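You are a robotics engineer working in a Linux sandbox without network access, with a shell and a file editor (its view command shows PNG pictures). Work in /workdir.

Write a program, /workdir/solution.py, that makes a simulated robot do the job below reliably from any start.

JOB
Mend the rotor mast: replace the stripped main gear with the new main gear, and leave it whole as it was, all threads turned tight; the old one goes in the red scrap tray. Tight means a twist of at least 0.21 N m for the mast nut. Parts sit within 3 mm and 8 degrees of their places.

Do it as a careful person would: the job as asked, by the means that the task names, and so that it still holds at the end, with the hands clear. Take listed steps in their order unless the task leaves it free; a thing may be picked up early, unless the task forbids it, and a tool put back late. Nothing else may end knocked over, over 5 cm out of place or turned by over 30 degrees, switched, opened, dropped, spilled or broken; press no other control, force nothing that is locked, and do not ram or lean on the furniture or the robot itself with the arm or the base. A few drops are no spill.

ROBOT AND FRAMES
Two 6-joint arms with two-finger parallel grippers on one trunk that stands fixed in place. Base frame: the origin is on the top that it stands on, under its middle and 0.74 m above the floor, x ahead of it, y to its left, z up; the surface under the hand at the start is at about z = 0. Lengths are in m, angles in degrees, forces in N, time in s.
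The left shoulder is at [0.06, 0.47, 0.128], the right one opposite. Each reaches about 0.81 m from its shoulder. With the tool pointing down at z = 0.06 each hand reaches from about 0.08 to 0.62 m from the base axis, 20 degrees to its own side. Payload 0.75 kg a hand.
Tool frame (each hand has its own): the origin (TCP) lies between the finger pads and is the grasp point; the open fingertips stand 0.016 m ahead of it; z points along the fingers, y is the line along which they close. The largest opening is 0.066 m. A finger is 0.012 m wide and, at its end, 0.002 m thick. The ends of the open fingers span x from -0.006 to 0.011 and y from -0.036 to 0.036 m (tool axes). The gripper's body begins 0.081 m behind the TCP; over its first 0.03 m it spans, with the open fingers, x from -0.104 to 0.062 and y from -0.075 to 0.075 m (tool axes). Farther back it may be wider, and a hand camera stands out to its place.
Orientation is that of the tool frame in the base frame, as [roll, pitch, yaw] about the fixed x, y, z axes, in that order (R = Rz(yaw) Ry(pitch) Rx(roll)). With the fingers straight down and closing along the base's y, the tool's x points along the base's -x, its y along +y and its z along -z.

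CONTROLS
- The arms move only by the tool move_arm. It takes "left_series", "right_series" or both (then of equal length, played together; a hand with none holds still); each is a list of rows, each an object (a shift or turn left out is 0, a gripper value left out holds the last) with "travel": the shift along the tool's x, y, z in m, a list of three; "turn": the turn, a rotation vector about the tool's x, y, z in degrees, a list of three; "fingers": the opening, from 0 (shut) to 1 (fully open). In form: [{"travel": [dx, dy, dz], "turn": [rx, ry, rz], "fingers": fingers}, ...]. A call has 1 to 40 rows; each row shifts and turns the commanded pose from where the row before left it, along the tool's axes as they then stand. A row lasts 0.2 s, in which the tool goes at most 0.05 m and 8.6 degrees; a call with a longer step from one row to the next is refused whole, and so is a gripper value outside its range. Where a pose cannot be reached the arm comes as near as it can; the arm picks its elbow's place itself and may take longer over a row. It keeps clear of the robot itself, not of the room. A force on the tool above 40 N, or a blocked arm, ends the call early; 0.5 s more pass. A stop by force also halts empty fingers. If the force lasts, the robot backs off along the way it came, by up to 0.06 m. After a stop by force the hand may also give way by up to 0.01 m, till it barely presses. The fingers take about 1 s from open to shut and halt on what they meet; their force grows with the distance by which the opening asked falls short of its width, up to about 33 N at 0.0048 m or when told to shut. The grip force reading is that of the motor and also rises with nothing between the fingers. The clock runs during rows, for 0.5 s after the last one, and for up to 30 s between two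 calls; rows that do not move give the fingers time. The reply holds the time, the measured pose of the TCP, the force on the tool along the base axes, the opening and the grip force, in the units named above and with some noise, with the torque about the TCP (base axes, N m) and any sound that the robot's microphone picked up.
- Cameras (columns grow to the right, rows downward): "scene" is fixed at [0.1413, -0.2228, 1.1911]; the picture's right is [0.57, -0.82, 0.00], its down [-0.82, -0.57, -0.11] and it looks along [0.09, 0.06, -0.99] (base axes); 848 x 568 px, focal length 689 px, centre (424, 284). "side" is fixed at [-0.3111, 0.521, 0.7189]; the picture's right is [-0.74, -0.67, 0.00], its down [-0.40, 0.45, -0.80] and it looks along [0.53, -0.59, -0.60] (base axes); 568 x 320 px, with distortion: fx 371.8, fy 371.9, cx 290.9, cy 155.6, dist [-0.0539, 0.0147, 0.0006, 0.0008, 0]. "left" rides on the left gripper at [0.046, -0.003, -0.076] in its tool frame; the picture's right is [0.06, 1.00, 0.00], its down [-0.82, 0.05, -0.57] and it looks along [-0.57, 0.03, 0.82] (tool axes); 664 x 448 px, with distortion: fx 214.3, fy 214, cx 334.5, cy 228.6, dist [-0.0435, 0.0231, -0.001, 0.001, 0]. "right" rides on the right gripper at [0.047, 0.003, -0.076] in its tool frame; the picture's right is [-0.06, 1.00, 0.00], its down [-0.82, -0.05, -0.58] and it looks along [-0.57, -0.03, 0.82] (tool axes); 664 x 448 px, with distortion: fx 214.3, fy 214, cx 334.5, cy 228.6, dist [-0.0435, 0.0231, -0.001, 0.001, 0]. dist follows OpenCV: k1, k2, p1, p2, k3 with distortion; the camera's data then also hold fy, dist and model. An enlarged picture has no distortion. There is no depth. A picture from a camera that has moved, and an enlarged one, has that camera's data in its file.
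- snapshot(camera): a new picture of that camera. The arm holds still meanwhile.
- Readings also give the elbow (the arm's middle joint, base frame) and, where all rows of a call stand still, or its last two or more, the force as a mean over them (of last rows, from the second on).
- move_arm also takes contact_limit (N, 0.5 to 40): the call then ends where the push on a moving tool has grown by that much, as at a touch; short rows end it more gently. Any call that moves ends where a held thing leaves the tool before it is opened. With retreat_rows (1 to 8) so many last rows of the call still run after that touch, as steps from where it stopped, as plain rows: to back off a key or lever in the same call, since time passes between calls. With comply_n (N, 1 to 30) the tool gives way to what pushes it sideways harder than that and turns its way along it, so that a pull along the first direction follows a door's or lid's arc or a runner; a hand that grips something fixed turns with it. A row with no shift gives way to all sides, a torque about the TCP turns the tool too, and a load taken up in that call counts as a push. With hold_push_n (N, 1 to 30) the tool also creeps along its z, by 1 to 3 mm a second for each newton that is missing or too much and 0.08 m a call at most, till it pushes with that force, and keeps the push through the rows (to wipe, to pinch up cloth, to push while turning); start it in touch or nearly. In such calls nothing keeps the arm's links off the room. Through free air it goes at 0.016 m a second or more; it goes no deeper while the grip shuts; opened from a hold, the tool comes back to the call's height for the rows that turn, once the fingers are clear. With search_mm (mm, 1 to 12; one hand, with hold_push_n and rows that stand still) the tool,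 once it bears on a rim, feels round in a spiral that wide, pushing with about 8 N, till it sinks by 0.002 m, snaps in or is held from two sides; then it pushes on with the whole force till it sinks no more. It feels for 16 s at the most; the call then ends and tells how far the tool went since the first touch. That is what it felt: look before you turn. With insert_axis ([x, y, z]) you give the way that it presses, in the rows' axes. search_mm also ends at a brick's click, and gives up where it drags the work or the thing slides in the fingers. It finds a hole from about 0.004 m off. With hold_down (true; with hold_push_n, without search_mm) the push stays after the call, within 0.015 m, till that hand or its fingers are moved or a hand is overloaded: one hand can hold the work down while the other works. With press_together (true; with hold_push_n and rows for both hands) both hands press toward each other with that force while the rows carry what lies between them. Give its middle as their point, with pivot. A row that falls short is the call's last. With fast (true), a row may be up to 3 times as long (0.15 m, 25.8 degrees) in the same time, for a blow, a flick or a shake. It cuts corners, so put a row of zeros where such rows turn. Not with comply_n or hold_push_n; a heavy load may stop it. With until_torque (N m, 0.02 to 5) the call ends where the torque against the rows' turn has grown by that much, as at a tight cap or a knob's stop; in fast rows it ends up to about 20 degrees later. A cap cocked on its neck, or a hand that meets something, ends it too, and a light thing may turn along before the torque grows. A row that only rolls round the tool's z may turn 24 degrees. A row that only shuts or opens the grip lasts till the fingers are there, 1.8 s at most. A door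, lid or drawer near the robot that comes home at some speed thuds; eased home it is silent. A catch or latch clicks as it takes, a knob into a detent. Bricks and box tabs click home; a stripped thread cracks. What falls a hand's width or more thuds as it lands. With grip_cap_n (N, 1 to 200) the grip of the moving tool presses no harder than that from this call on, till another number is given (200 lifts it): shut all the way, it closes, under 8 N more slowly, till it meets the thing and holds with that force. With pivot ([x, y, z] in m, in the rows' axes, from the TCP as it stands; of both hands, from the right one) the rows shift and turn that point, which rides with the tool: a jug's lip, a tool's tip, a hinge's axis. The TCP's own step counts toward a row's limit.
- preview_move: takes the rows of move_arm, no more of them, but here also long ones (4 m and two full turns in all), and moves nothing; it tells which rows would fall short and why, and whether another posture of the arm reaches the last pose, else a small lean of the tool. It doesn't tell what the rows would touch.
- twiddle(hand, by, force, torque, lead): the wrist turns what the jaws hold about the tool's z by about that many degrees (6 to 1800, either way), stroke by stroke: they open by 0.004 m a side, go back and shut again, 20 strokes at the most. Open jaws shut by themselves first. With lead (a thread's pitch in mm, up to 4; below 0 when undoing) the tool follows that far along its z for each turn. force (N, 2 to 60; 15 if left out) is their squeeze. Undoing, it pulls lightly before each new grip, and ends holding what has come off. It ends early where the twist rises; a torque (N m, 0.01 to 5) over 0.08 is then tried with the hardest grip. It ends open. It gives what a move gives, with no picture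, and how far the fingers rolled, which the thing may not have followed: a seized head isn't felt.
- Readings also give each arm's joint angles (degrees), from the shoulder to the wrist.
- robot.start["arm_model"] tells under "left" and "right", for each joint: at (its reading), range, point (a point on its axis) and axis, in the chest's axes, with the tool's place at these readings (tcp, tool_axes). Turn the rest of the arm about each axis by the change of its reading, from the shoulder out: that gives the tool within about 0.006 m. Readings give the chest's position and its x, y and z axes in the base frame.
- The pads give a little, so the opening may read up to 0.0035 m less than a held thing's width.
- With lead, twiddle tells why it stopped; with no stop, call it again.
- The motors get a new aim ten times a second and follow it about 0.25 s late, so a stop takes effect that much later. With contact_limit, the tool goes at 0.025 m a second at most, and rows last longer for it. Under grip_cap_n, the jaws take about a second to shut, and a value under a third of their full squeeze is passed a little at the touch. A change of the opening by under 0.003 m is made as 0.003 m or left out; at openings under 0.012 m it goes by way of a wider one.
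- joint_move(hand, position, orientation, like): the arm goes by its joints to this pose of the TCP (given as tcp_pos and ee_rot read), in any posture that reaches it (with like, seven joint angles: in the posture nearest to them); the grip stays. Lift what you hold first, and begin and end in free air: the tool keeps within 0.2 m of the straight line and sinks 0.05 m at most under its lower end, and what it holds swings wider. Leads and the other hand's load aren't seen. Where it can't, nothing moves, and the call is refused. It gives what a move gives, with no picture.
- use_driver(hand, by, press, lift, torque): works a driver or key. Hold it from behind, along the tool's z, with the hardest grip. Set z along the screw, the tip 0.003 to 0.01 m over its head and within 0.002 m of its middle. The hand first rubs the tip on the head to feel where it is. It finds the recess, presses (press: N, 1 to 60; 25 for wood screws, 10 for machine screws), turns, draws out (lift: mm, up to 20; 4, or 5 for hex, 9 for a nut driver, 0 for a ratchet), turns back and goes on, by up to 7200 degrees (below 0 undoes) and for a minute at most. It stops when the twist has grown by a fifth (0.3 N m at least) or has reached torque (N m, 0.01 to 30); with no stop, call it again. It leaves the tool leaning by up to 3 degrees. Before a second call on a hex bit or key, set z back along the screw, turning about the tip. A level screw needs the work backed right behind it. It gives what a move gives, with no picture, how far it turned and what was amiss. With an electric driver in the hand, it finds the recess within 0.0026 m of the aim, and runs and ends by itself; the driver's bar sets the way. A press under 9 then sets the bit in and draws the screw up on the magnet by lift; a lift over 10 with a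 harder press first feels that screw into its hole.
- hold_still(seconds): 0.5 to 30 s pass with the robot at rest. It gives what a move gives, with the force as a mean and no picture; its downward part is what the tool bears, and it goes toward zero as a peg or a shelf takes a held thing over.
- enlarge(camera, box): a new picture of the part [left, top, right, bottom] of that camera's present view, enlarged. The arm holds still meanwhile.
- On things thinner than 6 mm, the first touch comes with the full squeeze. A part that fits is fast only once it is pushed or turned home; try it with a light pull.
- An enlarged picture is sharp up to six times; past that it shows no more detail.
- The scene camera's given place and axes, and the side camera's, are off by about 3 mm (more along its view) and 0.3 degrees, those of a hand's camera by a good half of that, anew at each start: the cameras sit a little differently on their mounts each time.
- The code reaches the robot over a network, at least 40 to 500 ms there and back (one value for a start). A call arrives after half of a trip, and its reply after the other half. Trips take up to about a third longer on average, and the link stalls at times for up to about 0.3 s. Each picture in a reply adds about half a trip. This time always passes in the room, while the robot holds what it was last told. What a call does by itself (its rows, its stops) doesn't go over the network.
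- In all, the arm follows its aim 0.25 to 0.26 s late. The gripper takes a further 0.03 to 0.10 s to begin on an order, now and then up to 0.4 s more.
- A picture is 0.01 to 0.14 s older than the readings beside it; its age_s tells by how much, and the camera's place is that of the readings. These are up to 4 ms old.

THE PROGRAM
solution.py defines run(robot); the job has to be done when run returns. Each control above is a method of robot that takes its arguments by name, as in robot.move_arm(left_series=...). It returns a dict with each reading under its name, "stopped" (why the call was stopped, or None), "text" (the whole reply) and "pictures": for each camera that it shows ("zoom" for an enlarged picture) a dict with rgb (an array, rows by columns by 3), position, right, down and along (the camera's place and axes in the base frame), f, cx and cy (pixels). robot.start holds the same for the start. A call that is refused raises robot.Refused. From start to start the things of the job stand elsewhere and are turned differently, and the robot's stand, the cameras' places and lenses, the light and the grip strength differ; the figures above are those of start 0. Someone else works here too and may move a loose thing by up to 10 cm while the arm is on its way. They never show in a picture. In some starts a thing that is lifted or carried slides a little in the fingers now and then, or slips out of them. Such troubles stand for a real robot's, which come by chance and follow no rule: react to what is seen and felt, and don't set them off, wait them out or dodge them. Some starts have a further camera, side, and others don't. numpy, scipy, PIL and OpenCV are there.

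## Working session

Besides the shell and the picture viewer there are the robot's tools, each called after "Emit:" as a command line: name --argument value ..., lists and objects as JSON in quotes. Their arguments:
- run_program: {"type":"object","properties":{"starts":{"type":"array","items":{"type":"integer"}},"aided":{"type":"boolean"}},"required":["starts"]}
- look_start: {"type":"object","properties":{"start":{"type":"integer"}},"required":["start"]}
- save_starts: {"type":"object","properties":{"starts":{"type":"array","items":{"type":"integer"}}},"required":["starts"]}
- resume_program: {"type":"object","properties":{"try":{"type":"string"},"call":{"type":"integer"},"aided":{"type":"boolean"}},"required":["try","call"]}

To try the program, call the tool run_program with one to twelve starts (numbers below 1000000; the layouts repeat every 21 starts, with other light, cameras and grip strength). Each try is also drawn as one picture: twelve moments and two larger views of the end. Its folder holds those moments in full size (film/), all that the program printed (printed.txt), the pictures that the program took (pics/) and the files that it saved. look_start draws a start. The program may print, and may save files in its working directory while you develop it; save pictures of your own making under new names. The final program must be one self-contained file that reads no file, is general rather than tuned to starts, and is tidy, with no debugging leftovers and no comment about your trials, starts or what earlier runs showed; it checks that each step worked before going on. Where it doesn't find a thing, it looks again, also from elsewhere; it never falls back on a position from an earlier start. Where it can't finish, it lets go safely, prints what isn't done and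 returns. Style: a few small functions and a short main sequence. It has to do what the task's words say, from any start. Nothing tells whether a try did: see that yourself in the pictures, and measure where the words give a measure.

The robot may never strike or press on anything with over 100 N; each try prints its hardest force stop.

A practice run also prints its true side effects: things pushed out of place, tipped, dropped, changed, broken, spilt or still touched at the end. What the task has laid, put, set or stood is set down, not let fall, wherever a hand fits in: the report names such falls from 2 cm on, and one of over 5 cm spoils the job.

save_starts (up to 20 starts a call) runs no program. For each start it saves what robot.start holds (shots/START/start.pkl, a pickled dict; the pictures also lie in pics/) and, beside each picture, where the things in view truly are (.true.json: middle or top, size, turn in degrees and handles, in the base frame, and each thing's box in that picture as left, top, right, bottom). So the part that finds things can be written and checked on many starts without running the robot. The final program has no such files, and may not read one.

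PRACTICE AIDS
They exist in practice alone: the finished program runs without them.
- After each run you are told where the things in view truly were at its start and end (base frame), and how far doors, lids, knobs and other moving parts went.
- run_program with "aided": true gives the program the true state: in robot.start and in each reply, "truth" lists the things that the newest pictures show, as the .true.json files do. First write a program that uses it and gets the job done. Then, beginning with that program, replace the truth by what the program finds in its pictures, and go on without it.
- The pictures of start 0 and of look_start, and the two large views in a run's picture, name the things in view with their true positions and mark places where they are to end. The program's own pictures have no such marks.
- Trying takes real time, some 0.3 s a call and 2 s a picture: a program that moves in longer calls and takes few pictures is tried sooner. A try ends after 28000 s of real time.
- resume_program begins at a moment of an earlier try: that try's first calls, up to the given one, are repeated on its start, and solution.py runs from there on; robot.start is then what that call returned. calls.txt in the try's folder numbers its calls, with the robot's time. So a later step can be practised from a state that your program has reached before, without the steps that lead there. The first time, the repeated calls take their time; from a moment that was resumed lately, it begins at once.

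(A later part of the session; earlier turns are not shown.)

View /workdir/dev/a.png

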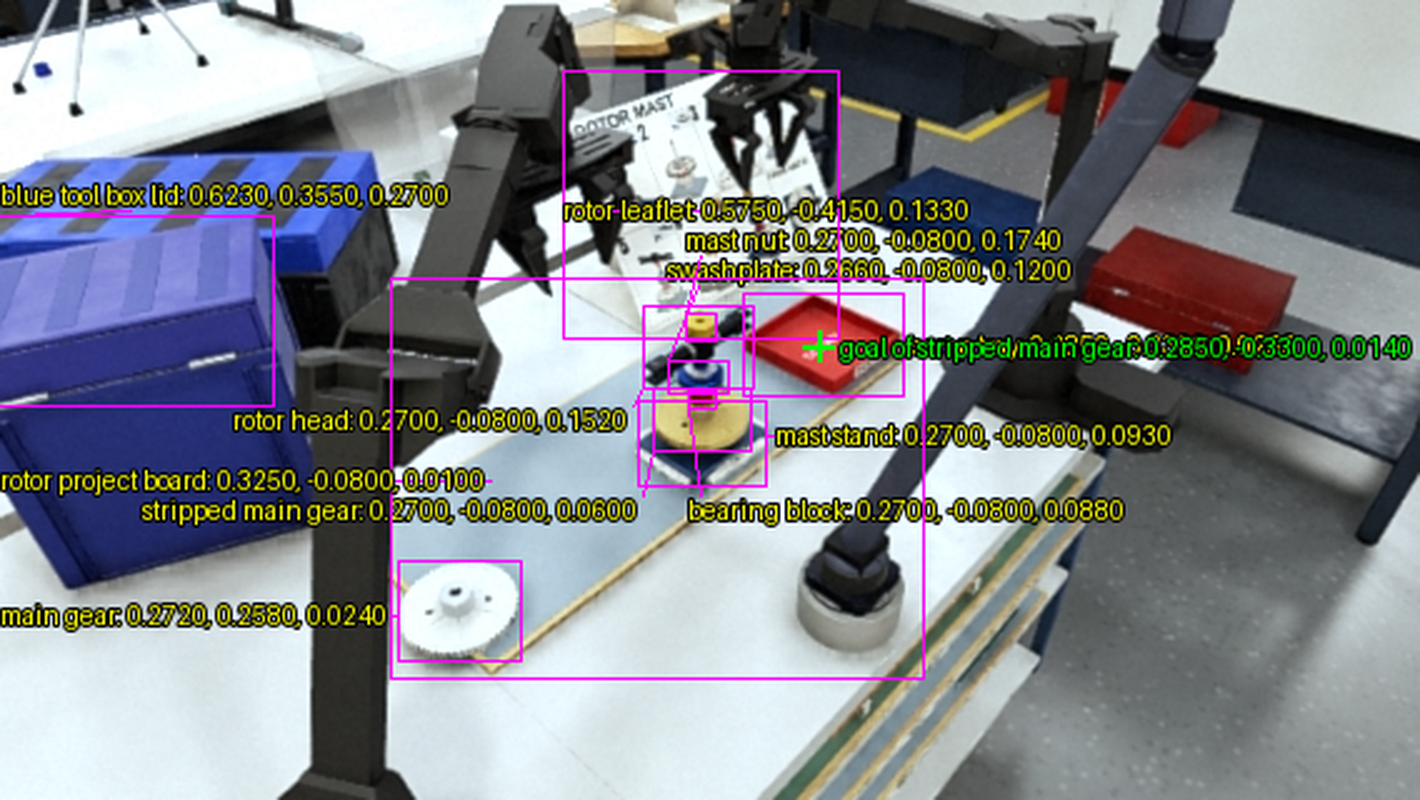

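```bash
cd /workdir/dev; ls -la; wc -l p1.py p2.py p3.py p4.py hooks.py; cat build.sh; cat p1.py
```

```text
total 26636
drwxr-xr-x 4 agent agent     4096 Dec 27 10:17 .
drwxr-xr-x 8 agent agent     4096 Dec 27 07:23 ..
drwxr-xr-x 2 agent agent     4096 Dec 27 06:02 __pycache__
-rw-r--r-- 1 agent agent    11295 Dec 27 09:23 a.pkl
-rw-r--r-- 1 agent agent  1284077 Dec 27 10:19 a.png
-rw-r--r-- 1 agent agent      457 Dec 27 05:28 an1.py
-rw-r--r-- 1 agent agent      638 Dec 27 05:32 an2.py
-rw-r--r-- 1 agent agent      636 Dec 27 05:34 an3.py
-rw-r--r-- 1 agent agent     1660 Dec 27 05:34 an4.py
-rw-r--r-- 1 agent agent     2135 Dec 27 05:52 an5.py
-rw-r--r-- 1 agent agent      884 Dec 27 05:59 an6.py
-rw-r--r-- 1 agent agent    15495 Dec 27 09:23 b.pkl
-rw-r--r-- 1 agent agent  1230146 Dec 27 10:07 b.png
-rw-r--r-- 1 agent agent    88600 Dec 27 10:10 b1.pkl
-rw-r--r-- 1 agent agent     1397 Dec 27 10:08 b1.py
-rw-r--r-- 1 agent agent     2273 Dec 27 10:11 b2.py
-rwxr-xr-x 1 agent agent      293 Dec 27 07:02 build.sh
-rw-r--r-- 1 agent agent  2790500 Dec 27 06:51 c.png
-rw-r--r-- 1 agent agent     6694 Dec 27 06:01 core.py
-rw-r--r-- 1 agent agent     1843 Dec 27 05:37 fit0.py
-rw-r--r-- 1 agent agent     8278 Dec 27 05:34 fit1.py
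-rw-r--r-- 1 agent agent 13395998 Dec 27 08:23 g1.pkl
-rw-r--r-- 1 agent agent      841 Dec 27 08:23 g1.py
-rw-r--r-- 1 agent agent     1223 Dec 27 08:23 g2.py
-rw-r--r-- 1 agent agent      751 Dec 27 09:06 g3.py
-rw-r--r-- 1 agent agent    15862 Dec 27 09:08 g4.pkl
-rw-r--r-- 1 agent agent     1337 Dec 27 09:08 g4.py
-rw-r--r-- 1 agent agent     1697 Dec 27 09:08 g5.py
-rw-r--r-- 1 agent agent      224 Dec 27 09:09 g6.pkl
-rw-r--r-- 1 agent agent     1543 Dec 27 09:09 g6.py
-rw-r--r-- 1 agent agent      267 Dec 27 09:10 g7.py
-rw-r--r-- 1 agent agent     1669 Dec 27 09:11 g8.py
-rw-r--r-- 1 agent agent      910 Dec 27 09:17 g9.py
-rw-r--r-- 1 agent agent      666 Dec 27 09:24 h1.py
-rw-r--r-- 1 agent agent     7661 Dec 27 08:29 hooks.py
-rw-r--r-- 1 agent agent     8183 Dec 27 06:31 k1.pkl
-rw-r--r-- 1 agent agent      954 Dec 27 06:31 k1.py
-rw-r--r-- 1 agent agent      740 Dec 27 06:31 k2.py
-rw-r--r-- 1 agent agent      909 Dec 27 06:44 k3.py
-rw-r--r-- 1 agent agent      964 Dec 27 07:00 k4.py
-rw-r--r-- 1 agent agent   221197 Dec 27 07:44 k5.pkl
-rw-r--r-- 1 agent agent     1283 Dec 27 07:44 k5.py
-rw-r--r-- 1 agent agent      591 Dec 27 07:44 k6.py
-rw-r--r-- 1 agent agent      887 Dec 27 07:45 k7.py
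-rw-r--r-- 1 agent agent      924 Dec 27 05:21 lay.py
-rw-r--r-- 1 agent agent      781 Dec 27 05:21 lay2.py
-rw-r--r-- 1 agent agent     3380 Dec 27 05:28 lib.py
-rw-r--r-- 1 agent agent  2354322 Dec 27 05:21 m0.png
-rw-r--r-- 1 agent agent     1694 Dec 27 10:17 m1.py
-rw-r--r-- 1 agent agent  2367438 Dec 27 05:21 m12.png
-rw-r--r-- 1 agent agent   807591 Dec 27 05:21 m18.png
-rw-r--r-- 1 agent agent  2378890 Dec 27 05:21 m6.png
-rw-r--r-- 1 agent agent      407 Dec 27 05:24 mont.py
-rw-r--r-- 1 agent agent      853 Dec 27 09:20 n1.py
-rw-r--r-- 1 agent agent      698 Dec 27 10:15 o1.txt
-rw-r--r-- 1 agent agent      185 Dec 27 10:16 o2.txt
drwxr-xr-x 3 agent agent     4096 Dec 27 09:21 old
-rw-r--r-- 1 agent agent    14155 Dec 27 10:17 p1.py
-rw-r--r-- 1 agent agent     4352 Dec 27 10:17 p2.py
-rw-r--r-- 1 agent agent    11977 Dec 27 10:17 p3.py
-rw-r--r-- 1 agent agent    18793 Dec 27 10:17 p4.py
-rw-r--r-- 1 agent agent      820 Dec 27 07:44 plot.py
-rw-r--r-- 1 agent agent      935 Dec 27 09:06 rec.py
-rw-r--r-- 1 agent agent     1497 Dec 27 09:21 s1.py
-rw-r--r-- 1 agent agent     1145 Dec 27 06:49 t1.py
-rw-r--r-- 1 agent agent     2018 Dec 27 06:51 t2.py
-rw-r--r-- 1 agent agent     3284 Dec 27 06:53 t3.py
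-rw-r--r-- 1 agent agent     1015 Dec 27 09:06 vis.py
-rw-r--r-- 1 agent agent     1096 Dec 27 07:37 x1.py
  301 p1.py
   92 p2.py
  237 p3.py
  459 p4.py
  110 hooks.py
 1199 total
#!/bin/bash
# build.sh final | build.sh dev 'python lines'
cd /workdir/dev
if [ "$1" = final ]; then cat p1.py p2.py p3.py p4.py > ../solution.py; else (cat p1.py p2.py p3.py p4.py hooks.py; echo "$2") > ../solution.py; fi
python -c "import ast;ast.parse(open('/workdir/solution.py').read())"
"""Replace the stripped main gear of the rotor mast by the new one.

All places are in the board's frame: its origin lies on the table under the middle of the stand's nest,
y runs along the board away from the tray, and z is up. The hands read their own pose only roughly, so
each picture first tells where the hand is over the board, and then where the thing in question is.
"""
from copy import copy
from itertools import cycle, product

import cv2
import numpy as np
from numpy.linalg import inv, norm
from scipy.spatial import ConvexHull
from scipy.spatial.transform import Rotation


class Trouble(Exception):
    """A step did not come out as it should."""


# ---------------------------------------------------------------- poses

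def pose(x=0.0, y=0.0, z=0.0, yaw=0.0, pitch=0.0, roll=0.0):
    """A rigid transform, with its angles in degrees."""
    result = np.eye(4)
    for turn in np.diag(np.radians([roll, pitch, yaw])):
        result[:3, :3] = cv2.Rodrigues(turn)[0] @ result[:3, :3]
    result[:3, 3] = x, y, z
    return result


def shifted(start, change):
    """The pose shifted by change[:3] and turned about its own origin by change[3:] (radians)."""
    result = start.copy()
    result[:3, :3] = cv2.Rodrigues(np.asarray(change[3:], float))[0] @ start[:3, :3]
    result[:3, 3] += change[:3]
    return result


def gap(start, end):
    """The change that takes one pose to the other."""
    turn = Rotation.from_matrix(end[:3, :3] @ start[:3, :3].T).as_rotvec()
    return np.r_[end[:3, 3] - start[:3, 3], turn]


def carry(frame, points):
    return points @ frame[:3, :3].T + frame[:3, 3]


def yaw_of(frame):
    return np.degrees(np.arctan2(frame[1, 0], frame[0, 0]))


def lean_of(frame):
    return np.degrees(np.arccos(np.clip(frame[2, 2], -1, 1)))


def wrap(angle, period=360):
    return (angle + period / 2) % period - period / 2


def spread(shift, turn):
    """The covariance of a pose that is unsure by so many metres and degrees."""
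    return np.diag(np.r_[np.broadcast_to(shift, 3), np.radians(np.broadcast_to(turn, 3))] ** 2)


# ---------------------------------------------------------------- shapes
# An edge is an array of pairs: a point on it, and a second point just beside it along the edge.

def line(start, end, spacing=0.002):
    start, way = np.array(start, float), np.subtract(end, start)
    count = max(2, int(norm(way) / spacing))
    points = start + np.outer((np.arange(count) + 0.5) / count, way)
    return np.stack([points, points + 1e-4 * way / norm(way)], 1)


def ring(radius, z, x=0.0, y=0.0):
    count = int(np.clip(radius * 3000, 16, 64))
    angle = np.linspace(0, 2 * np.pi, count, endpoint=False)[:, None] + [0, 1e-4 / radius]
    return np.stack([x + radius * np.cos(angle), y + radius * np.sin(angle), z + 0 * angle], 2)


def rectangle(x0, x1, y0, y1, z, spacing=0.003):
    corners = [(x0, y0, z), (x1, y0, z), (x1, y1, z), (x0, y1, z)]
    return np.vstack([line(corners[k - 1], corners[k], spacing) for k in range(4)])


class Box:
    """A solid that shows its top edges and hides what is behind it."""

    def __init__(self, x0, x1, y0, y1, z0, z1, frame=np.eye(4)):
        self.low, self.high, self.frame = np.array([x0, y0, z0]), np.array([x1, y1, z1]), frame

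    def outline(self, eye):
        return rectangle(self.low[0], self.high[0], self.low[1], self.high[1], self.high[2])

    def passage(self, eye, rays):
        """Where each ray enters and leaves, as shares of its length."""
        ends = (np.array([self.low + 3e-4, self.high - 3e-4])[:, None] - eye) / rays
        return ends.min(0).max(1), ends.max(0).min(1)


class Cylinder(Box):
    def __init__(self, radius, z0, z1, frame=np.eye(4)):
        super().__init__(-radius, radius, -radius, radius, z0 + 5e-4, z1 - 5e-4, frame)  # less the chamfers
        self.radius = radius

    def outline(self, eye):
        z0, z1, distance = self.low[2], self.high[2], norm(eye[:2])
        edges = [ring(self.radius, z0), ring(self.radius, z1)]
        if distance > 1.2 * self.radius:
            for angle in np.arctan2(eye[1], eye[0]) + np.arccos(self.radius / distance) * np.array([-1, 1]):
                x, y = self.radius * np.cos(angle), self.radius * np.sin(angle)
                edges.append(line((x, y, z0), (x, y, z1)))
        return np.vstack(edges)

    def passage(self, eye, rays):
        enter, leave = super().passage(eye, rays)
        a, b = (rays[:, :2] ** 2).sum(1), rays[:, :2] @ eye[:2]
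        root = np.sqrt(np.maximum(b * b - a * (eye[:2] @ eye[:2] - (self.radius - 3e-4) ** 2), 0))
        return np.maximum(enter, (-b - root) / a), np.minimum(leave, (-b + root) / a)


class Shape:
    """Solids, the lines drawn on them, and spots that have the colour which tint() scores.
    A close-up is a finer shape that stands in for this one at short range."""

    def __init__(self, solids=(), marks=(), tint=None, spots=None, close_up=None):
        self.solids, self.marks = list(solids), list(marks)
        self.tint, self.spots, self.close_up = tint, spots, close_up

    def __add__(self, other):
        return Shape(self.solids + other.solids, self.marks + other.marks)

    def at(self, frame):
        solids = [copy(solid) for solid in self.solids]
        for solid in solids:
            solid.frame = frame @ solid.frame
        return Shape(solids, [carry(frame, mark) for mark in self.marks])

    def edges(self, eye):
        """The edges that face an eye at that place."""
        if self.close_up and norm(eye) < 0.17:
            return self.close_up.edges(eye)
        edges = np.vstack(self.marks + [carry(solid.frame, solid.outline(carry(inv(solid.frame), eye)))
                                        for solid in self.solids])
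        return edges[~self.hides(eye, edges[:, 0])]

    def hides(self, eye, points):
        hidden = np.zeros(len(points), bool)
        for solid in self.solids:
            back = inv(solid.frame)
            origin = carry(back, eye)
            enter, leave = solid.passage(origin, carry(back, points) - origin + 1e-9)
            hidden |= np.maximum(enter, 0) < np.minimum(leave, 1)
        return hidden


# ---------------------------------------------------------------- pictures

def sample(image, pixels):
    pixels = np.clip(pixels, -9, 9999).astype(np.float32)
    return cv2.remap(image, pixels, None, cv2.INTER_LINEAR, borderMode=cv2.BORDER_REPLICATE)


class View:
    """A picture, less what lies within the given outlines (points in the camera's frame)."""

    def __init__(self, picture, outlines=()):
        self.lens = picture
        self.image = cv2.GaussianBlur(picture['rgb'].astype(np.float32), (0, 0), 0.8)
        self.clear = np.pad(np.ones_like(self.image[3:-3, 3:-3, 0]), 3)
        for outline in outlines:
            cv2.fillPoly(self.clear, [np.rint(self.project(outline)).astype(np.int32)], 0)

    def project(self, points):
        lens, depth = self.lens, np.maximum(points[..., 2], 1e-3)
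        x, y = points[..., 0] / depth, points[..., 1] / depth
        if 'dist' in lens:
            k1, k2, p1, p2, k3 = lens['dist']
            r = x * x + y * y
            gain = 1 + k1 * r + k2 * r ** 2 + k3 * r ** 3
            x, y = (x * gain + 2 * p1 * x * y + p2 * (r + 2 * x * x),
                    y * gain + 2 * p2 * x * y + p1 * (r + 2 * y * y))
        return np.stack([lens['cx'] + lens['f'] * x, lens['cy'] + lens.get('fy', lens['f']) * y], -1) - 0.5

    def shows(self, points, screens=()):
        """Which of the points (camera frame) are in the picture and not behind one of the screens."""
        seen = (points[:, 2] > 0.02) & (sample(self.clear, self.project(points[None]))[0] > 0.9)
        for shape, frame in screens:
            back = inv(frame)
            seen &= ~shape.hides(back[:3, 3], carry(back, points))
        return seen

    def colour(self, shape, frame):
        """How well the picture has the colour of the shape, which is at that pose in the camera's frame."""
        spots = carry(frame, shape.spots)
        tints = shape.tint(sample(self.image, self.project(spots[None]))[0])[self.shows(spots)]
        return tints.sum() / max(len(tints), 1)

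    def match(self, edges, reach):
        """For each edge point: the normal, how far along it the picture has an edge, and how clearly."""
        pixels = self.project(edges)
        along = pixels[:, 1] - pixels[:, 0]
        along /= norm(along, axis=1, keepdims=True) + 1e-12
        normal = along[:, ::-1] * [-1, 1]
        steps = np.arange(-reach - 2, reach + 2.1, 0.5)
        across = pixels[:, :1] + steps[:, None] * normal[:, None]
        profile = sum(sample(self.image, across + side * along[:, None]) for side in (-1.5, 0, 1.5)) / 3
        slope = 2 * norm(np.gradient(profile, axis=1), axis=2)
        before, here, after = slope[:, :-2], slope[:, 1:-1], slope[:, 2:]
        steps = steps[1:-1]
        peak = (here >= before) & (here > after) & (here > 4) & (abs(steps) <= reach)
        merit = peak * np.sqrt(np.minimum(here, 40)) * np.exp(-(steps / reach) ** 2)
        best = np.arange(len(edges)), merit.argmax(1)
        fine = (before - after)[best] / np.minimum((before - 2 * here + after)[best], -1e-6) / 4
        return normal, steps[best[1]] + fine * peak[best], peak[best] * np.minimum(here[best] / 12, 1)


def camera_of(picture):
    """The camera's pose in the base frame, as the picture gives it."""
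    result = pose(*picture['position'])
    result[:3, :3] = Rotation.from_matrix(np.c_[picture['right'], picture['down'], picture['along']]).as_matrix()
    return result


def refine(views, shape, seen, doubt, screens, guess, reaches):
    """Adjust guess till the shape, at seen(guess) in the camera's frame, lies on the pictures' edges.

    doubt is the covariance of guess about zero. Returns the new guess, its covariance, and the share of
    the shape's edges that the pictures bear out.
    """
    known = inv(doubt)
    for reach in reaches:
        frame = seen(guess)
        edges = shape.edges(inv(frame)[:3, 3])
        shown = [(view, edges[view.shows(carry(frame, edges[:, 0]), screens)]) for view in views]
        shown = [(view, edges) for view, edges in shown if len(edges) > 8]
        if not shown:
            return guess, doubt, 0.0
        for _ in range(2):
            frame, nudged = seen(guess), [seen(guess + 1e-5 * unit) for unit in np.eye(len(guess))]
            rows = []
            for view, edges in shown:
                normal, offset, clarity = view.match(carry(frame, edges), reach)
                pixels = view.project(np.array([carry(other, edges[:, 0]) for other in [frame] + nudged]))
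                rows.append(np.c_[((pixels[1:] - pixels[0]) * normal).sum(2).T / 1e-5, offset, clarity])
            rows = np.vstack(rows)
            slopes, offset, clarity = rows[:, :-2], rows[:, -2], rows[:, -1]
            step = np.zeros(len(guess))
            for scale in reach / np.array([2, 3, 4, 4]):
                weight = clarity / (1 + ((offset - slopes @ step) / scale) ** 2) ** 2 / max(scale, 1.5) ** 2
                sureness = slopes.T @ (slopes * weight[:, None]) + known
                step = np.linalg.solve(sureness, slopes.T @ (weight * offset) - known @ guess)
            guess = guess + step
    return guess, inv(sureness), np.mean(clarity * np.exp(-((offset - slopes @ step) / 1.3) ** 2))


def fit(views, shape, seen, doubt, screens=(), starts=6):
    """The best of several refinements in the first view, then refined in all views. They begin at guesses
    that are scattered as the doubt says: about zero at first, and then about the best so far."""
    steps = np.random.default_rng(0).multivariate_normal(np.zeros(len(doubt)), doubt, starts)
    steps[0], results = 0, []
    for index, (step, reaches) in enumerate(zip(steps, cycle([(5, 3), (10, 5, 3), (20, 10, 5, 3)]))):
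        guess = step if index <= starts / 2 else results[0][0] + 0.4 * step
        results.append(refine(views[:1], shape, seen, doubt, screens, guess, reaches))
        results.sort(key=lambda result: -result[2])
    finishes = [(2.5,)] if len(views) == 1 else [(4, 2.5), (9, 4, 2.5), (6, 2.5)]
    return max((refine(views, shape, seen, doubt, screens, result[0], reaches)
                for result, reaches in zip(results, finishes)), key=lambda result: result[2])


def search(view, camera, shape, around, radius, cell, yaws=(0,)):
    """The upright pose within radius of around at which the shape suits the view best, and its score."""
    edges = shape.edges(carry(inv(around), camera[:3, 3]))
    edges = edges[abs(edges[:, 1, 2] - edges[:, 0, 2]) < 1e-6]
    margin, span = int(norm(edges[:, 0, :2], axis=1).max() / cell) + 2, 2 * int(radius / cell) + 1
    steps = (np.arange(span + 2 * margin) - span // 2 - margin) * cell
    grid = np.stack(np.meshgrid(steps, steps, [0.0], indexing='ij'), -1)[:, :, 0] + around[:3, 3]
    tints, grains = {}, {}
    for level in set(np.r_[edges[:, 0, 2], shape.spots[:, 2]].round(5)):
        pixels = view.project(carry(inv(camera), grid + [0, 0, level]))
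        top, clear = cv2.GaussianBlur(sample(view.image, pixels), (0, 0), 0.7), sample(view.clear, pixels)
        grain = ((np.gradient(top, axis=1) - 1j * np.gradient(top, axis=0)) ** 2).sum(2)
        tints[level], grains[level] = clear * shape.tint(top), clear * grain / (abs(grain) + 60)

    def layers(maps, points):
        for (i, j), z in zip(np.rint(points[:, :2] / cell).astype(int) + margin, points[:, 2].round(5)):
            yield maps[z][i:i + span, j:j + span]

    best = -1.0, around
    for yaw in yaw_of(around) + np.array(yaws):
        turned = carry(pose(yaw=yaw), edges)
        along = (turned[:, 1] - turned[:, 0]) @ [1e4, -1e4j, 0]
        lines = sum(layer * way ** 2 for layer, way in zip(layers(grains, turned[:, 0]), along)).real
        colour = sum(layers(tints, carry(pose(yaw=yaw), shape.spots)))
        score = lines / len(edges) * colour / len(shape.spots)
        i, j = np.unravel_index(score.argmax(), score.shape)
        if score[i, j] > best[0]:
            best = score[i, j], pose(*grid[i + margin, j + margin], yaw)
    return best[1], best[0]
```

```bash
cd /workdir/dev; cat p2.py p3.py
```

```text
# ---------------------------------------------------------------- what the things look like

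def hue(weights, least, width=0.08):
    """Scores pixels from 0 to 1 by how far a mix of their colour shares exceeds least."""
    return lambda rgb: np.clip((rgb @ weights / (rgb.max(-1) + 10) - least) / width, 0, 1)


def dark(rgb):
    return np.clip((90 - rgb.max(-1)) / 30, 0, 1)


def pale(rgb):
    return np.clip((rgb.min(-1) / (rgb.max(-1) + 10) - 0.65) / 0.1, 0, 1)


def gear_shape(tint):
    hub, bore, rim = Cylinder(0.016, 0.0097, 0.0286), ring(0.0054, 0.028), ring(0.0481, 0.0106)
    holes, sinks = ([ring(radius, 0.010, y=y) for y in (-0.028, 0.028)] for radius in (0.0035, 0.0044))
    spokes = [carry(pose(yaw=yaw), line((0.018, y, 0.011), (0.046, y, 0.011), 0.003))
              for yaw, y in product(range(0, 360, 60), (-0.0015, 0.0015))]
    close_up = Shape([hub], [bore, rim, ring(0.0546, 0.010)[::2]] + sinks + spokes)
    return Shape([hub, Cylinder(0.0546, 0, 0.010)], [bore, rim[::2]] + holes, tint, ring(0.04, 0.010)[::4, 0], close_up)


def head_shape():
    solids = [Cylinder(0.016, 0, 0.029)]
    for yaw in (0, 180):
        solids += [Cylinder(0.010, 0.0205, 0.0505, pose(z=0.0145, yaw=yaw, roll=90)),
                   Box(-0.0094, 0.0094, 0.050, 0.0764, 0.004, 0.0228, pose(yaw=yaw))]
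    return Shape(solids, [], dark, line((0, -0.06, 0.023), (0, 0.06, 0.023), 0.008)[:, 0])


def swashplate_shape():
    links = [Cylinder(0.0018, 0.0257, 0.0335, pose(z=0.006, yaw=yaw, pitch=90)) for yaw in (-60, 60, 180)]
    return Shape([Cylinder(0.0258, 0, 0.012), Cylinder(0.018, 0.012, 0.020), Cylinder(0.0095, 0.020, 0.036)] + links,
                 [], hue([-1, 0, 1], 0.4), ring(0.022, 0.012)[::4, 0])


def board_shape():
    cleats = [Box(0.0512, 0.0605, -0.048, 0.048, 0.010, 0.019, pose(yaw=yaw)) for yaw in (0, 180)]
    cleats += [Box(-0.04, 0.04, 0.0612, 0.0705, 0.010, 0.019, pose(yaw=yaw)) for yaw in (0, 180)]
    spots = np.vstack([line((0.13, -0.33, 0.010), (0.13, 0.33, 0.010), 0.04),
                       line((-0.03, 0.10, 0.010), (-0.03, 0.33, 0.010), 0.04)])[:, 0]
    return Shape(cleats, [rectangle(-0.069, 0.179, -0.354, 0.354, 0.0102, 0.006)], hue([-1, 0, 1], 0.0), spots)


def stand_shape():
    pins = [Cylinder(0.0029, 0.036, 0.046, pose(y=y)) for y in (-0.028, 0.028)]
    return Shape([Cylinder(0.0328, 0.0325, 0.0365), Cylinder(0.005, 0.036, 0.155), Cylinder(0.004, 0.155, 0.165)]
                 + pins).at(pose(z=0.010))


def fingers_shape(width):
    marks = []
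    for side in (-1, 1):
        y = side * width / 2
        marks += [line((-0.0013, y, 0.016), (0.0083, y, 0.016), 0.0012),
                  line((-0.0013, y, 0.016), (-0.0073, y, -0.019)),
                  line((0.0083, y + side * 0.0027, 0.016), (0.0154, y + side * 0.0117, -0.014))]
    return Shape([], marks)


def finger_outlines(width):
    """What each finger hides from the hand's camera, in the tool's frame."""
    outline = np.array([(-0.002, -0.0005, 0.017), (0.0095, -0.0005, 0.017), (0.0095, 0.004, 0.017),
                        (0.017, 0.013, -0.014), (0.021, 0.046, -0.03), (0.024, 0.07, -0.05),
                        (-0.02, 0.07, -0.07), (-0.017, -0.0005, -0.07)]) + [0, width / 2, 0]
    return outline, outline * [1, -1, 1]


def hand_points(width):
    """Points on the fingers and the palm, in the tool's frame."""
    profile = (0.016, 0), (0.016, 0.003), (0, 0.008), (-0.014, 0.013), (-0.027, 0.024), (-0.04, 0.035)
    fingers = [(x, side * (width / 2 + thickness), z)
               for x, side, (z, thickness) in product((-0.006, 0.012), (-1, 1), profile)]
    return np.array(fingers + list(product(np.linspace(-0.104, 0.062, 15), np.linspace(-0.075, 0.075, 15), [-0.081])))


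RED = hue([1, -1, 0], 0.4)
BOARD = board_shape()
STAND = stand_shape()
TRAY = Shape([], [rectangle(-0.075, 0.075, -0.075, 0.075, 0.025, 0.005)], RED,
             rectangle(-0.064, 0.064, -0.064, 0.064, 0.004, 0.025)[:, 0])
NUT = Shape([Cylinder(0.016, 0, 0.014)], [ring(0.0044, 0.014)], hue([0.5, 0.5, -1], 0.25), ring(0.011, 0.014)[::3, 0])
HEAD = head_shape()
SWASHPLATE = swashplate_shape()
BLOCK = Shape([Cylinder(0.0148, 0, 0.028)], [ring(0.0105, 0.028), ring(0.0062, 0.028)], RED,
              ring(0.0127, 0.028)[::3, 0])
OLD_GEAR = gear_shape(hue([0.5, 0.5, -1], 0.15))
NEW_GEAR = gear_shape(pale)


# ---------------------------------------------------------------- the arms

JOINTS = [0, 1, 3, 4, 5, 6]
FIRST_DOUBT = np.diag(np.r_[np.radians([1.0, 1.0, 1.0, 2.5, 2.0, 3.0]), 0.008, 0.006, 0.004] ** 2)


def tool_pose(x, y, z, heading, tilt=0.0):
    """The fingers point down and lean by tilt toward heading, where the camera looks too."""
    return pose(x, y, z, heading, 180 - tilt)


class Arm:
    """Moves a tool to true poses in the board's frame, through the play and the false readings of the joints."""

    def __init__(self, robot, side):
        self.robot, self.side, self.model = robot, side, robot.start['arm_model'][side]
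        self.note(robot.start)
        self.command = self.felt
        self.board = pose()
        self.faults = np.zeros(9)  # by how much the six joint readings and the board's place are off
        self.doubt = FIRST_DOUBT

    def note(self, reply):
        self.felt = pose(*reply[self.side + '_tcp_pos'], *reply[self.side + '_ee_rot'][::-1])
        self.angles = np.radians(reply[self.side + '_joint angles'])[JOINTS]
        self.width, self.twist = reply[self.side + '_width'], -self.felt[:3, 2] @ reply[self.side + '_moment']
        self.chest = pose(*reply['chest position'])

    def kinematics(self, angles):
        """The tool's pose at these joint angles, and how each of the nine faults moves it there."""
        frame, lines = self.chest, []
        for joint, angle in zip(JOINTS, angles):
            axis, point = np.array(self.model['axis'][joint]), np.array(self.model['point'][joint])
            lines.append((frame[:3, :3] @ axis, carry(frame, point)))
            turn = axis * (angle - np.radians(self.model['at'][joint]))
            frame = frame @ shifted(pose(*point), np.r_[0, 0, 0, turn]) @ pose(*-point)
        tool = pose(*self.model['tcp'])
        tool[:3, :3] = np.transpose(self.model['tool_axes'])
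        tool = frame @ tool
        effects = [np.r_[np.cross(axis, tool[:3, 3] - point), axis] for axis, point in lines]
        return tool, np.c_[np.transpose(effects), np.eye(6, 3)]

    def posture(self, felt, angles):
        """The joint angles near the given ones that read as this pose, and the effects of the faults there."""
        for _ in range(4):
            tool, effects = self.kinematics(angles)
            angles = angles + np.linalg.lstsq(effects[:, :6], gap(tool, felt), rcond=1e-3)[0]
        return angles, effects

    def tool(self, change=0.0):
        """Where the tool truly is."""
        return inv(self.board) @ shifted(self.felt, self.posture(self.felt, self.angles)[1] @ self.faults + change)

    @staticmethod
    def lead(effects, ways=0.0):
        """How far the command has to lie beyond the tool, against the arm's sag and against the friction of
        joints that are heading these ways. Both grow at the shoulder as the arm stretches."""
        lever = abs(effects[2, 1])
        play, sag = np.array([0.2, 0.55 + lever, 0.42, 0.18, 0.18, 0.18]), np.array([0, 0.75 - 3.2 * lever, 0, 0, 0, 0])
        return effects[:, :6] @ np.radians(ways * play + sag)

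    def relaxed(self):
        """The command under which the tool stays where it is and presses on nothing."""
        return shifted(self.felt, self.lead(self.posture(self.felt, self.angles)[1]))

    def send(self, rows, **options):
        """Play the rows; tells whether they ran to their end."""
        for first in range(0, len(rows), 40):
            reply = self.robot.move_arm(**{self.side + '_series': rows[first:first + 40]}, **options)
            self.note(reply)
            if reply['stopped']:
                self.command = self.felt
                return False
        return True

    def follow(self, aims):
        rows = []
        for aim in aims:
            start, change = self.command, gap(self.command, aim)
            count = int(max(norm(change[:3]) / 0.048, np.degrees(norm(change[3:])) / 8.4)) + 1
            for share in np.arange(1, count + 1) / count:
                before, self.command = self.command, shifted(start, share * change)
                step = gap(pose(), inv(before) @ self.command)
                rows.append({'travel': step[:3].tolist(), 'turn': np.degrees(step[3:]).tolist()})
        return self.send(rows)

    def glide(self, goal, pace=0.03, free=True):
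        """One straight move. A free one ends relaxed, and its miss corrects the idea of the command."""
        start = self.tool()
        change = gap(start, goal)
        count = int(max(norm(change[:3]) / pace, np.degrees(norm(change[3:])) / 6)) + 1
        angles, effects = self.posture(self.felt, self.angles)
        aims, ways = [], np.zeros(6)
        for share in np.arange(1, count + 1) / count:
            before = angles
            for _ in range(2):
                felt = shifted(self.board @ shifted(start, share * change), -effects @ self.faults)
                angles, effects = self.posture(felt, angles)
            ways += (np.sign(angles - before) - ways) * np.minimum(abs(angles - before) / np.radians(0.1), 1)
            aims.append(shifted(felt, self.lead(effects, ways)))
        if not self.follow(aims + aims[-1:] + [aims[-1], shifted(felt, self.lead(effects))] * free):
            return False
        if free:
            excess = np.linalg.lstsq(effects[:, :6], gap(felt, self.felt), rcond=1e-3)[0]
            self.command = shifted(self.command, effects[:, :6] @ np.clip(0.35 * excess, -0.005, 0.005))
        return True

    def move(self, goal, within, pace=0.03):
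        """Go through free air, till the tool is within that distance sideways and twice that in height."""
        for attempt in range(5):
            arrived = self.glide(goal, pace)
            miss = gap(goal, self.tool())
            if not arrived or attempt > 0 and norm(miss[:3]) > within + 0.007:
                raise Trouble(f'the {self.side} arm does not get to its goal')
            if max(norm(miss[:2]), abs(miss[2]) / 2, norm(miss[3:]) * 0.06) < within:
                return

    def ceiling(self, goal):
        """The greatest height to which the arm can raise the tool over this pose."""
        shoulder, elbow, wrist = np.array(self.model['point'])[[1, 3, 5]]
        span = norm(elbow - shoulder) + norm(wrist - elbow) - 0.008
        way = carry(inv(self.chest) @ self.board @ goal, np.array([0, 0, -norm(self.model['tcp'] - wrist)])) - shoulder
        return goal[2, 3] - way[2] + np.sqrt(max(span ** 2 - way[:2] @ way[:2], 0))

    def lift(self, height):
        """Rise straight up to that height."""
        start = self.tool()
        rise = min(height, self.ceiling(start)) - start[2, 3]
        if rise > 0.003:
            for level in np.linspace(0, rise, int(rise / 0.06) + 2)[1:]:
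                if not self.glide(pose(z=level) @ start, 0.01, free=False):
                    raise Trouble(f'the {self.side} hand is caught')

    def roll(self, angle, step=23.0, **options):
        """Turn the wrist alone; a positive angle drives a nut down."""
        count = int(abs(angle) / step) + 1
        self.command = self.command @ pose(yaw=angle)
        return self.send([{'turn': [0, 0, angle / count]}] * count, **options)

    def wrist(self):
        return np.degrees(self.angles[5])

    def fingers(self, width):
        self.send([{'fingers': min(width / 0.066, 1.0)}])


class Hand(Arm):
    """An arm with its camera, and the part that it holds."""

    def __init__(self, robot, side):
        super().__init__(robot, side)
        self.eye = None  # the camera's pose in the tool's frame
        self.part = self.hold = None  # the held part, and its pose in the tool's frame

    def send(self, rows, **options):
        finished = super().send(rows, **options)
        if self.part and abs(self.width - self.part.width) > 0.005:
            raise Trouble(f'the {self.release().name} is not between the fingers')
        return finished

    def view(self, picture):
        return View(picture, [carry(inv(self.eye), outline) for outline in finger_outlines(self.width)])

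    def snapshot(self):
        return self.view(self.robot.snapshot(camera=self.side)['pictures'][self.side])

    def enlarge(self, view, frame, radius):
        """An enlarged view of a thing of that radius, which is at that pose in the camera's frame."""
        size, point = np.array(view.clear.shape[::-1]), carry(frame, np.array([0, 0, 0.01]))
        half = size * np.clip(view.lens['f'] * min(radius + 0.022, 0.07) / norm(point) / size[1], 1 / 12, 1 / 3)
        middle = np.clip(view.project(point), half, size - half)
        box = [int(value) for value in np.r_[middle - half, middle + half]]
        return self.view(self.robot.enlarge(camera=self.side, box=box)['pictures']['zoom'])

    def calibrate(self):
        """Learn from the sight of the fingers where the camera sits."""
        self.fingers(0.045)
        picture = self.robot.snapshot(camera=self.side)['pictures'][self.side]
        self.eye = inv(self.felt) @ camera_of(picture)
        close = self.enlarge(View(picture), inv(self.eye) @ pose(z=-0.01), 0.018)
        change, _, support = fit([View(picture), View(close.lens)], fingers_shape(self.width),
                                 lambda change: inv(shifted(self.eye, change)), spread(0.002, 0.05), starts=10)
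        if support > 0.5:
            self.eye = shifted(self.eye, change)

    def screens(self):
        return [(self.part.shape, inv(self.eye) @ self.hold)] if self.part else []

    def locate(self, views, landmarks, least=0.35):
        """Correct the idea of where the tool is by the sight of known things; tells whether they were seen."""
        effects = self.posture(self.felt, self.angles)[1]
        tool = self.board @ self.tool()
        doubt = self.doubt + np.diag(np.r_[np.radians([0.07] * 3 + [0.15] * 3), [0.0003] * 3] ** 2)
        before = effects @ doubt @ effects.T
        starts = int(np.clip(np.degrees(np.trace(before[3:, 3:]) ** 0.5) * 14, 3, 60))
        change, after, support = fit(views, landmarks, lambda change: inv(shifted(tool, change) @ self.eye) @ self.board,
                                     before, self.screens(), starts)
        if support > least:
            gain = doubt @ effects.T @ inv(before)
            self.faults, self.doubt = self.faults + gain @ change, doubt - gain @ (before - after) @ gain.T
        return support > least

    def camera(self):
        return self.tool() @ self.eye

    def check_hold(self, view):
        """Measure how the part sits between the fingers; tells whether it was seen."""
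        part = self.part
        close = self.enlarge(view, inv(self.eye) @ self.hold, part.radius)
        on_axis = np.kron(spread(0.004, 5)[2:4, 2:4], np.outer(self.hold[:3, 2], self.hold[:3, 2]))
        change, _, support = fit([view, close], part.shape, lambda change: inv(self.eye) @ shifted(self.hold, change),
                                 spread([0.0025, 0.001, 0.0025], [1, 5, 1]) + on_axis, starts=40)
        if support > 0.35:
            self.hold = shifted(self.hold, change)
        return support > 0.35

    def lower(self, place):
        """Lower the held part straight to the place till it bears on something; returns how far above it is then."""
        goal = place @ inv(self.hold)
        start = self.tool()[2, 3] - goal[2, 3]
        levels = np.linspace(start - 0.014, 0.006, int(start / 0.025) + 1) if start > 0.022 else []
        for level in [*levels, -0.006]:
            going = self.glide(pose(z=level) @ goal, 0.004 if level < 0 else 0.007, free=False)
            height = self.tool()[2, 3] - goal[2, 3]
            if not going or height - level > 0.006:
                break
        return height

    def release(self):
        """Open the fingers, and note where the part comes to lie."""
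        part, self.part = self.part, None
        part.settle(self.tool() @ self.hold)
        self.follow([self.relaxed()])
        self.fingers(part.width + 0.02)
        return part
```

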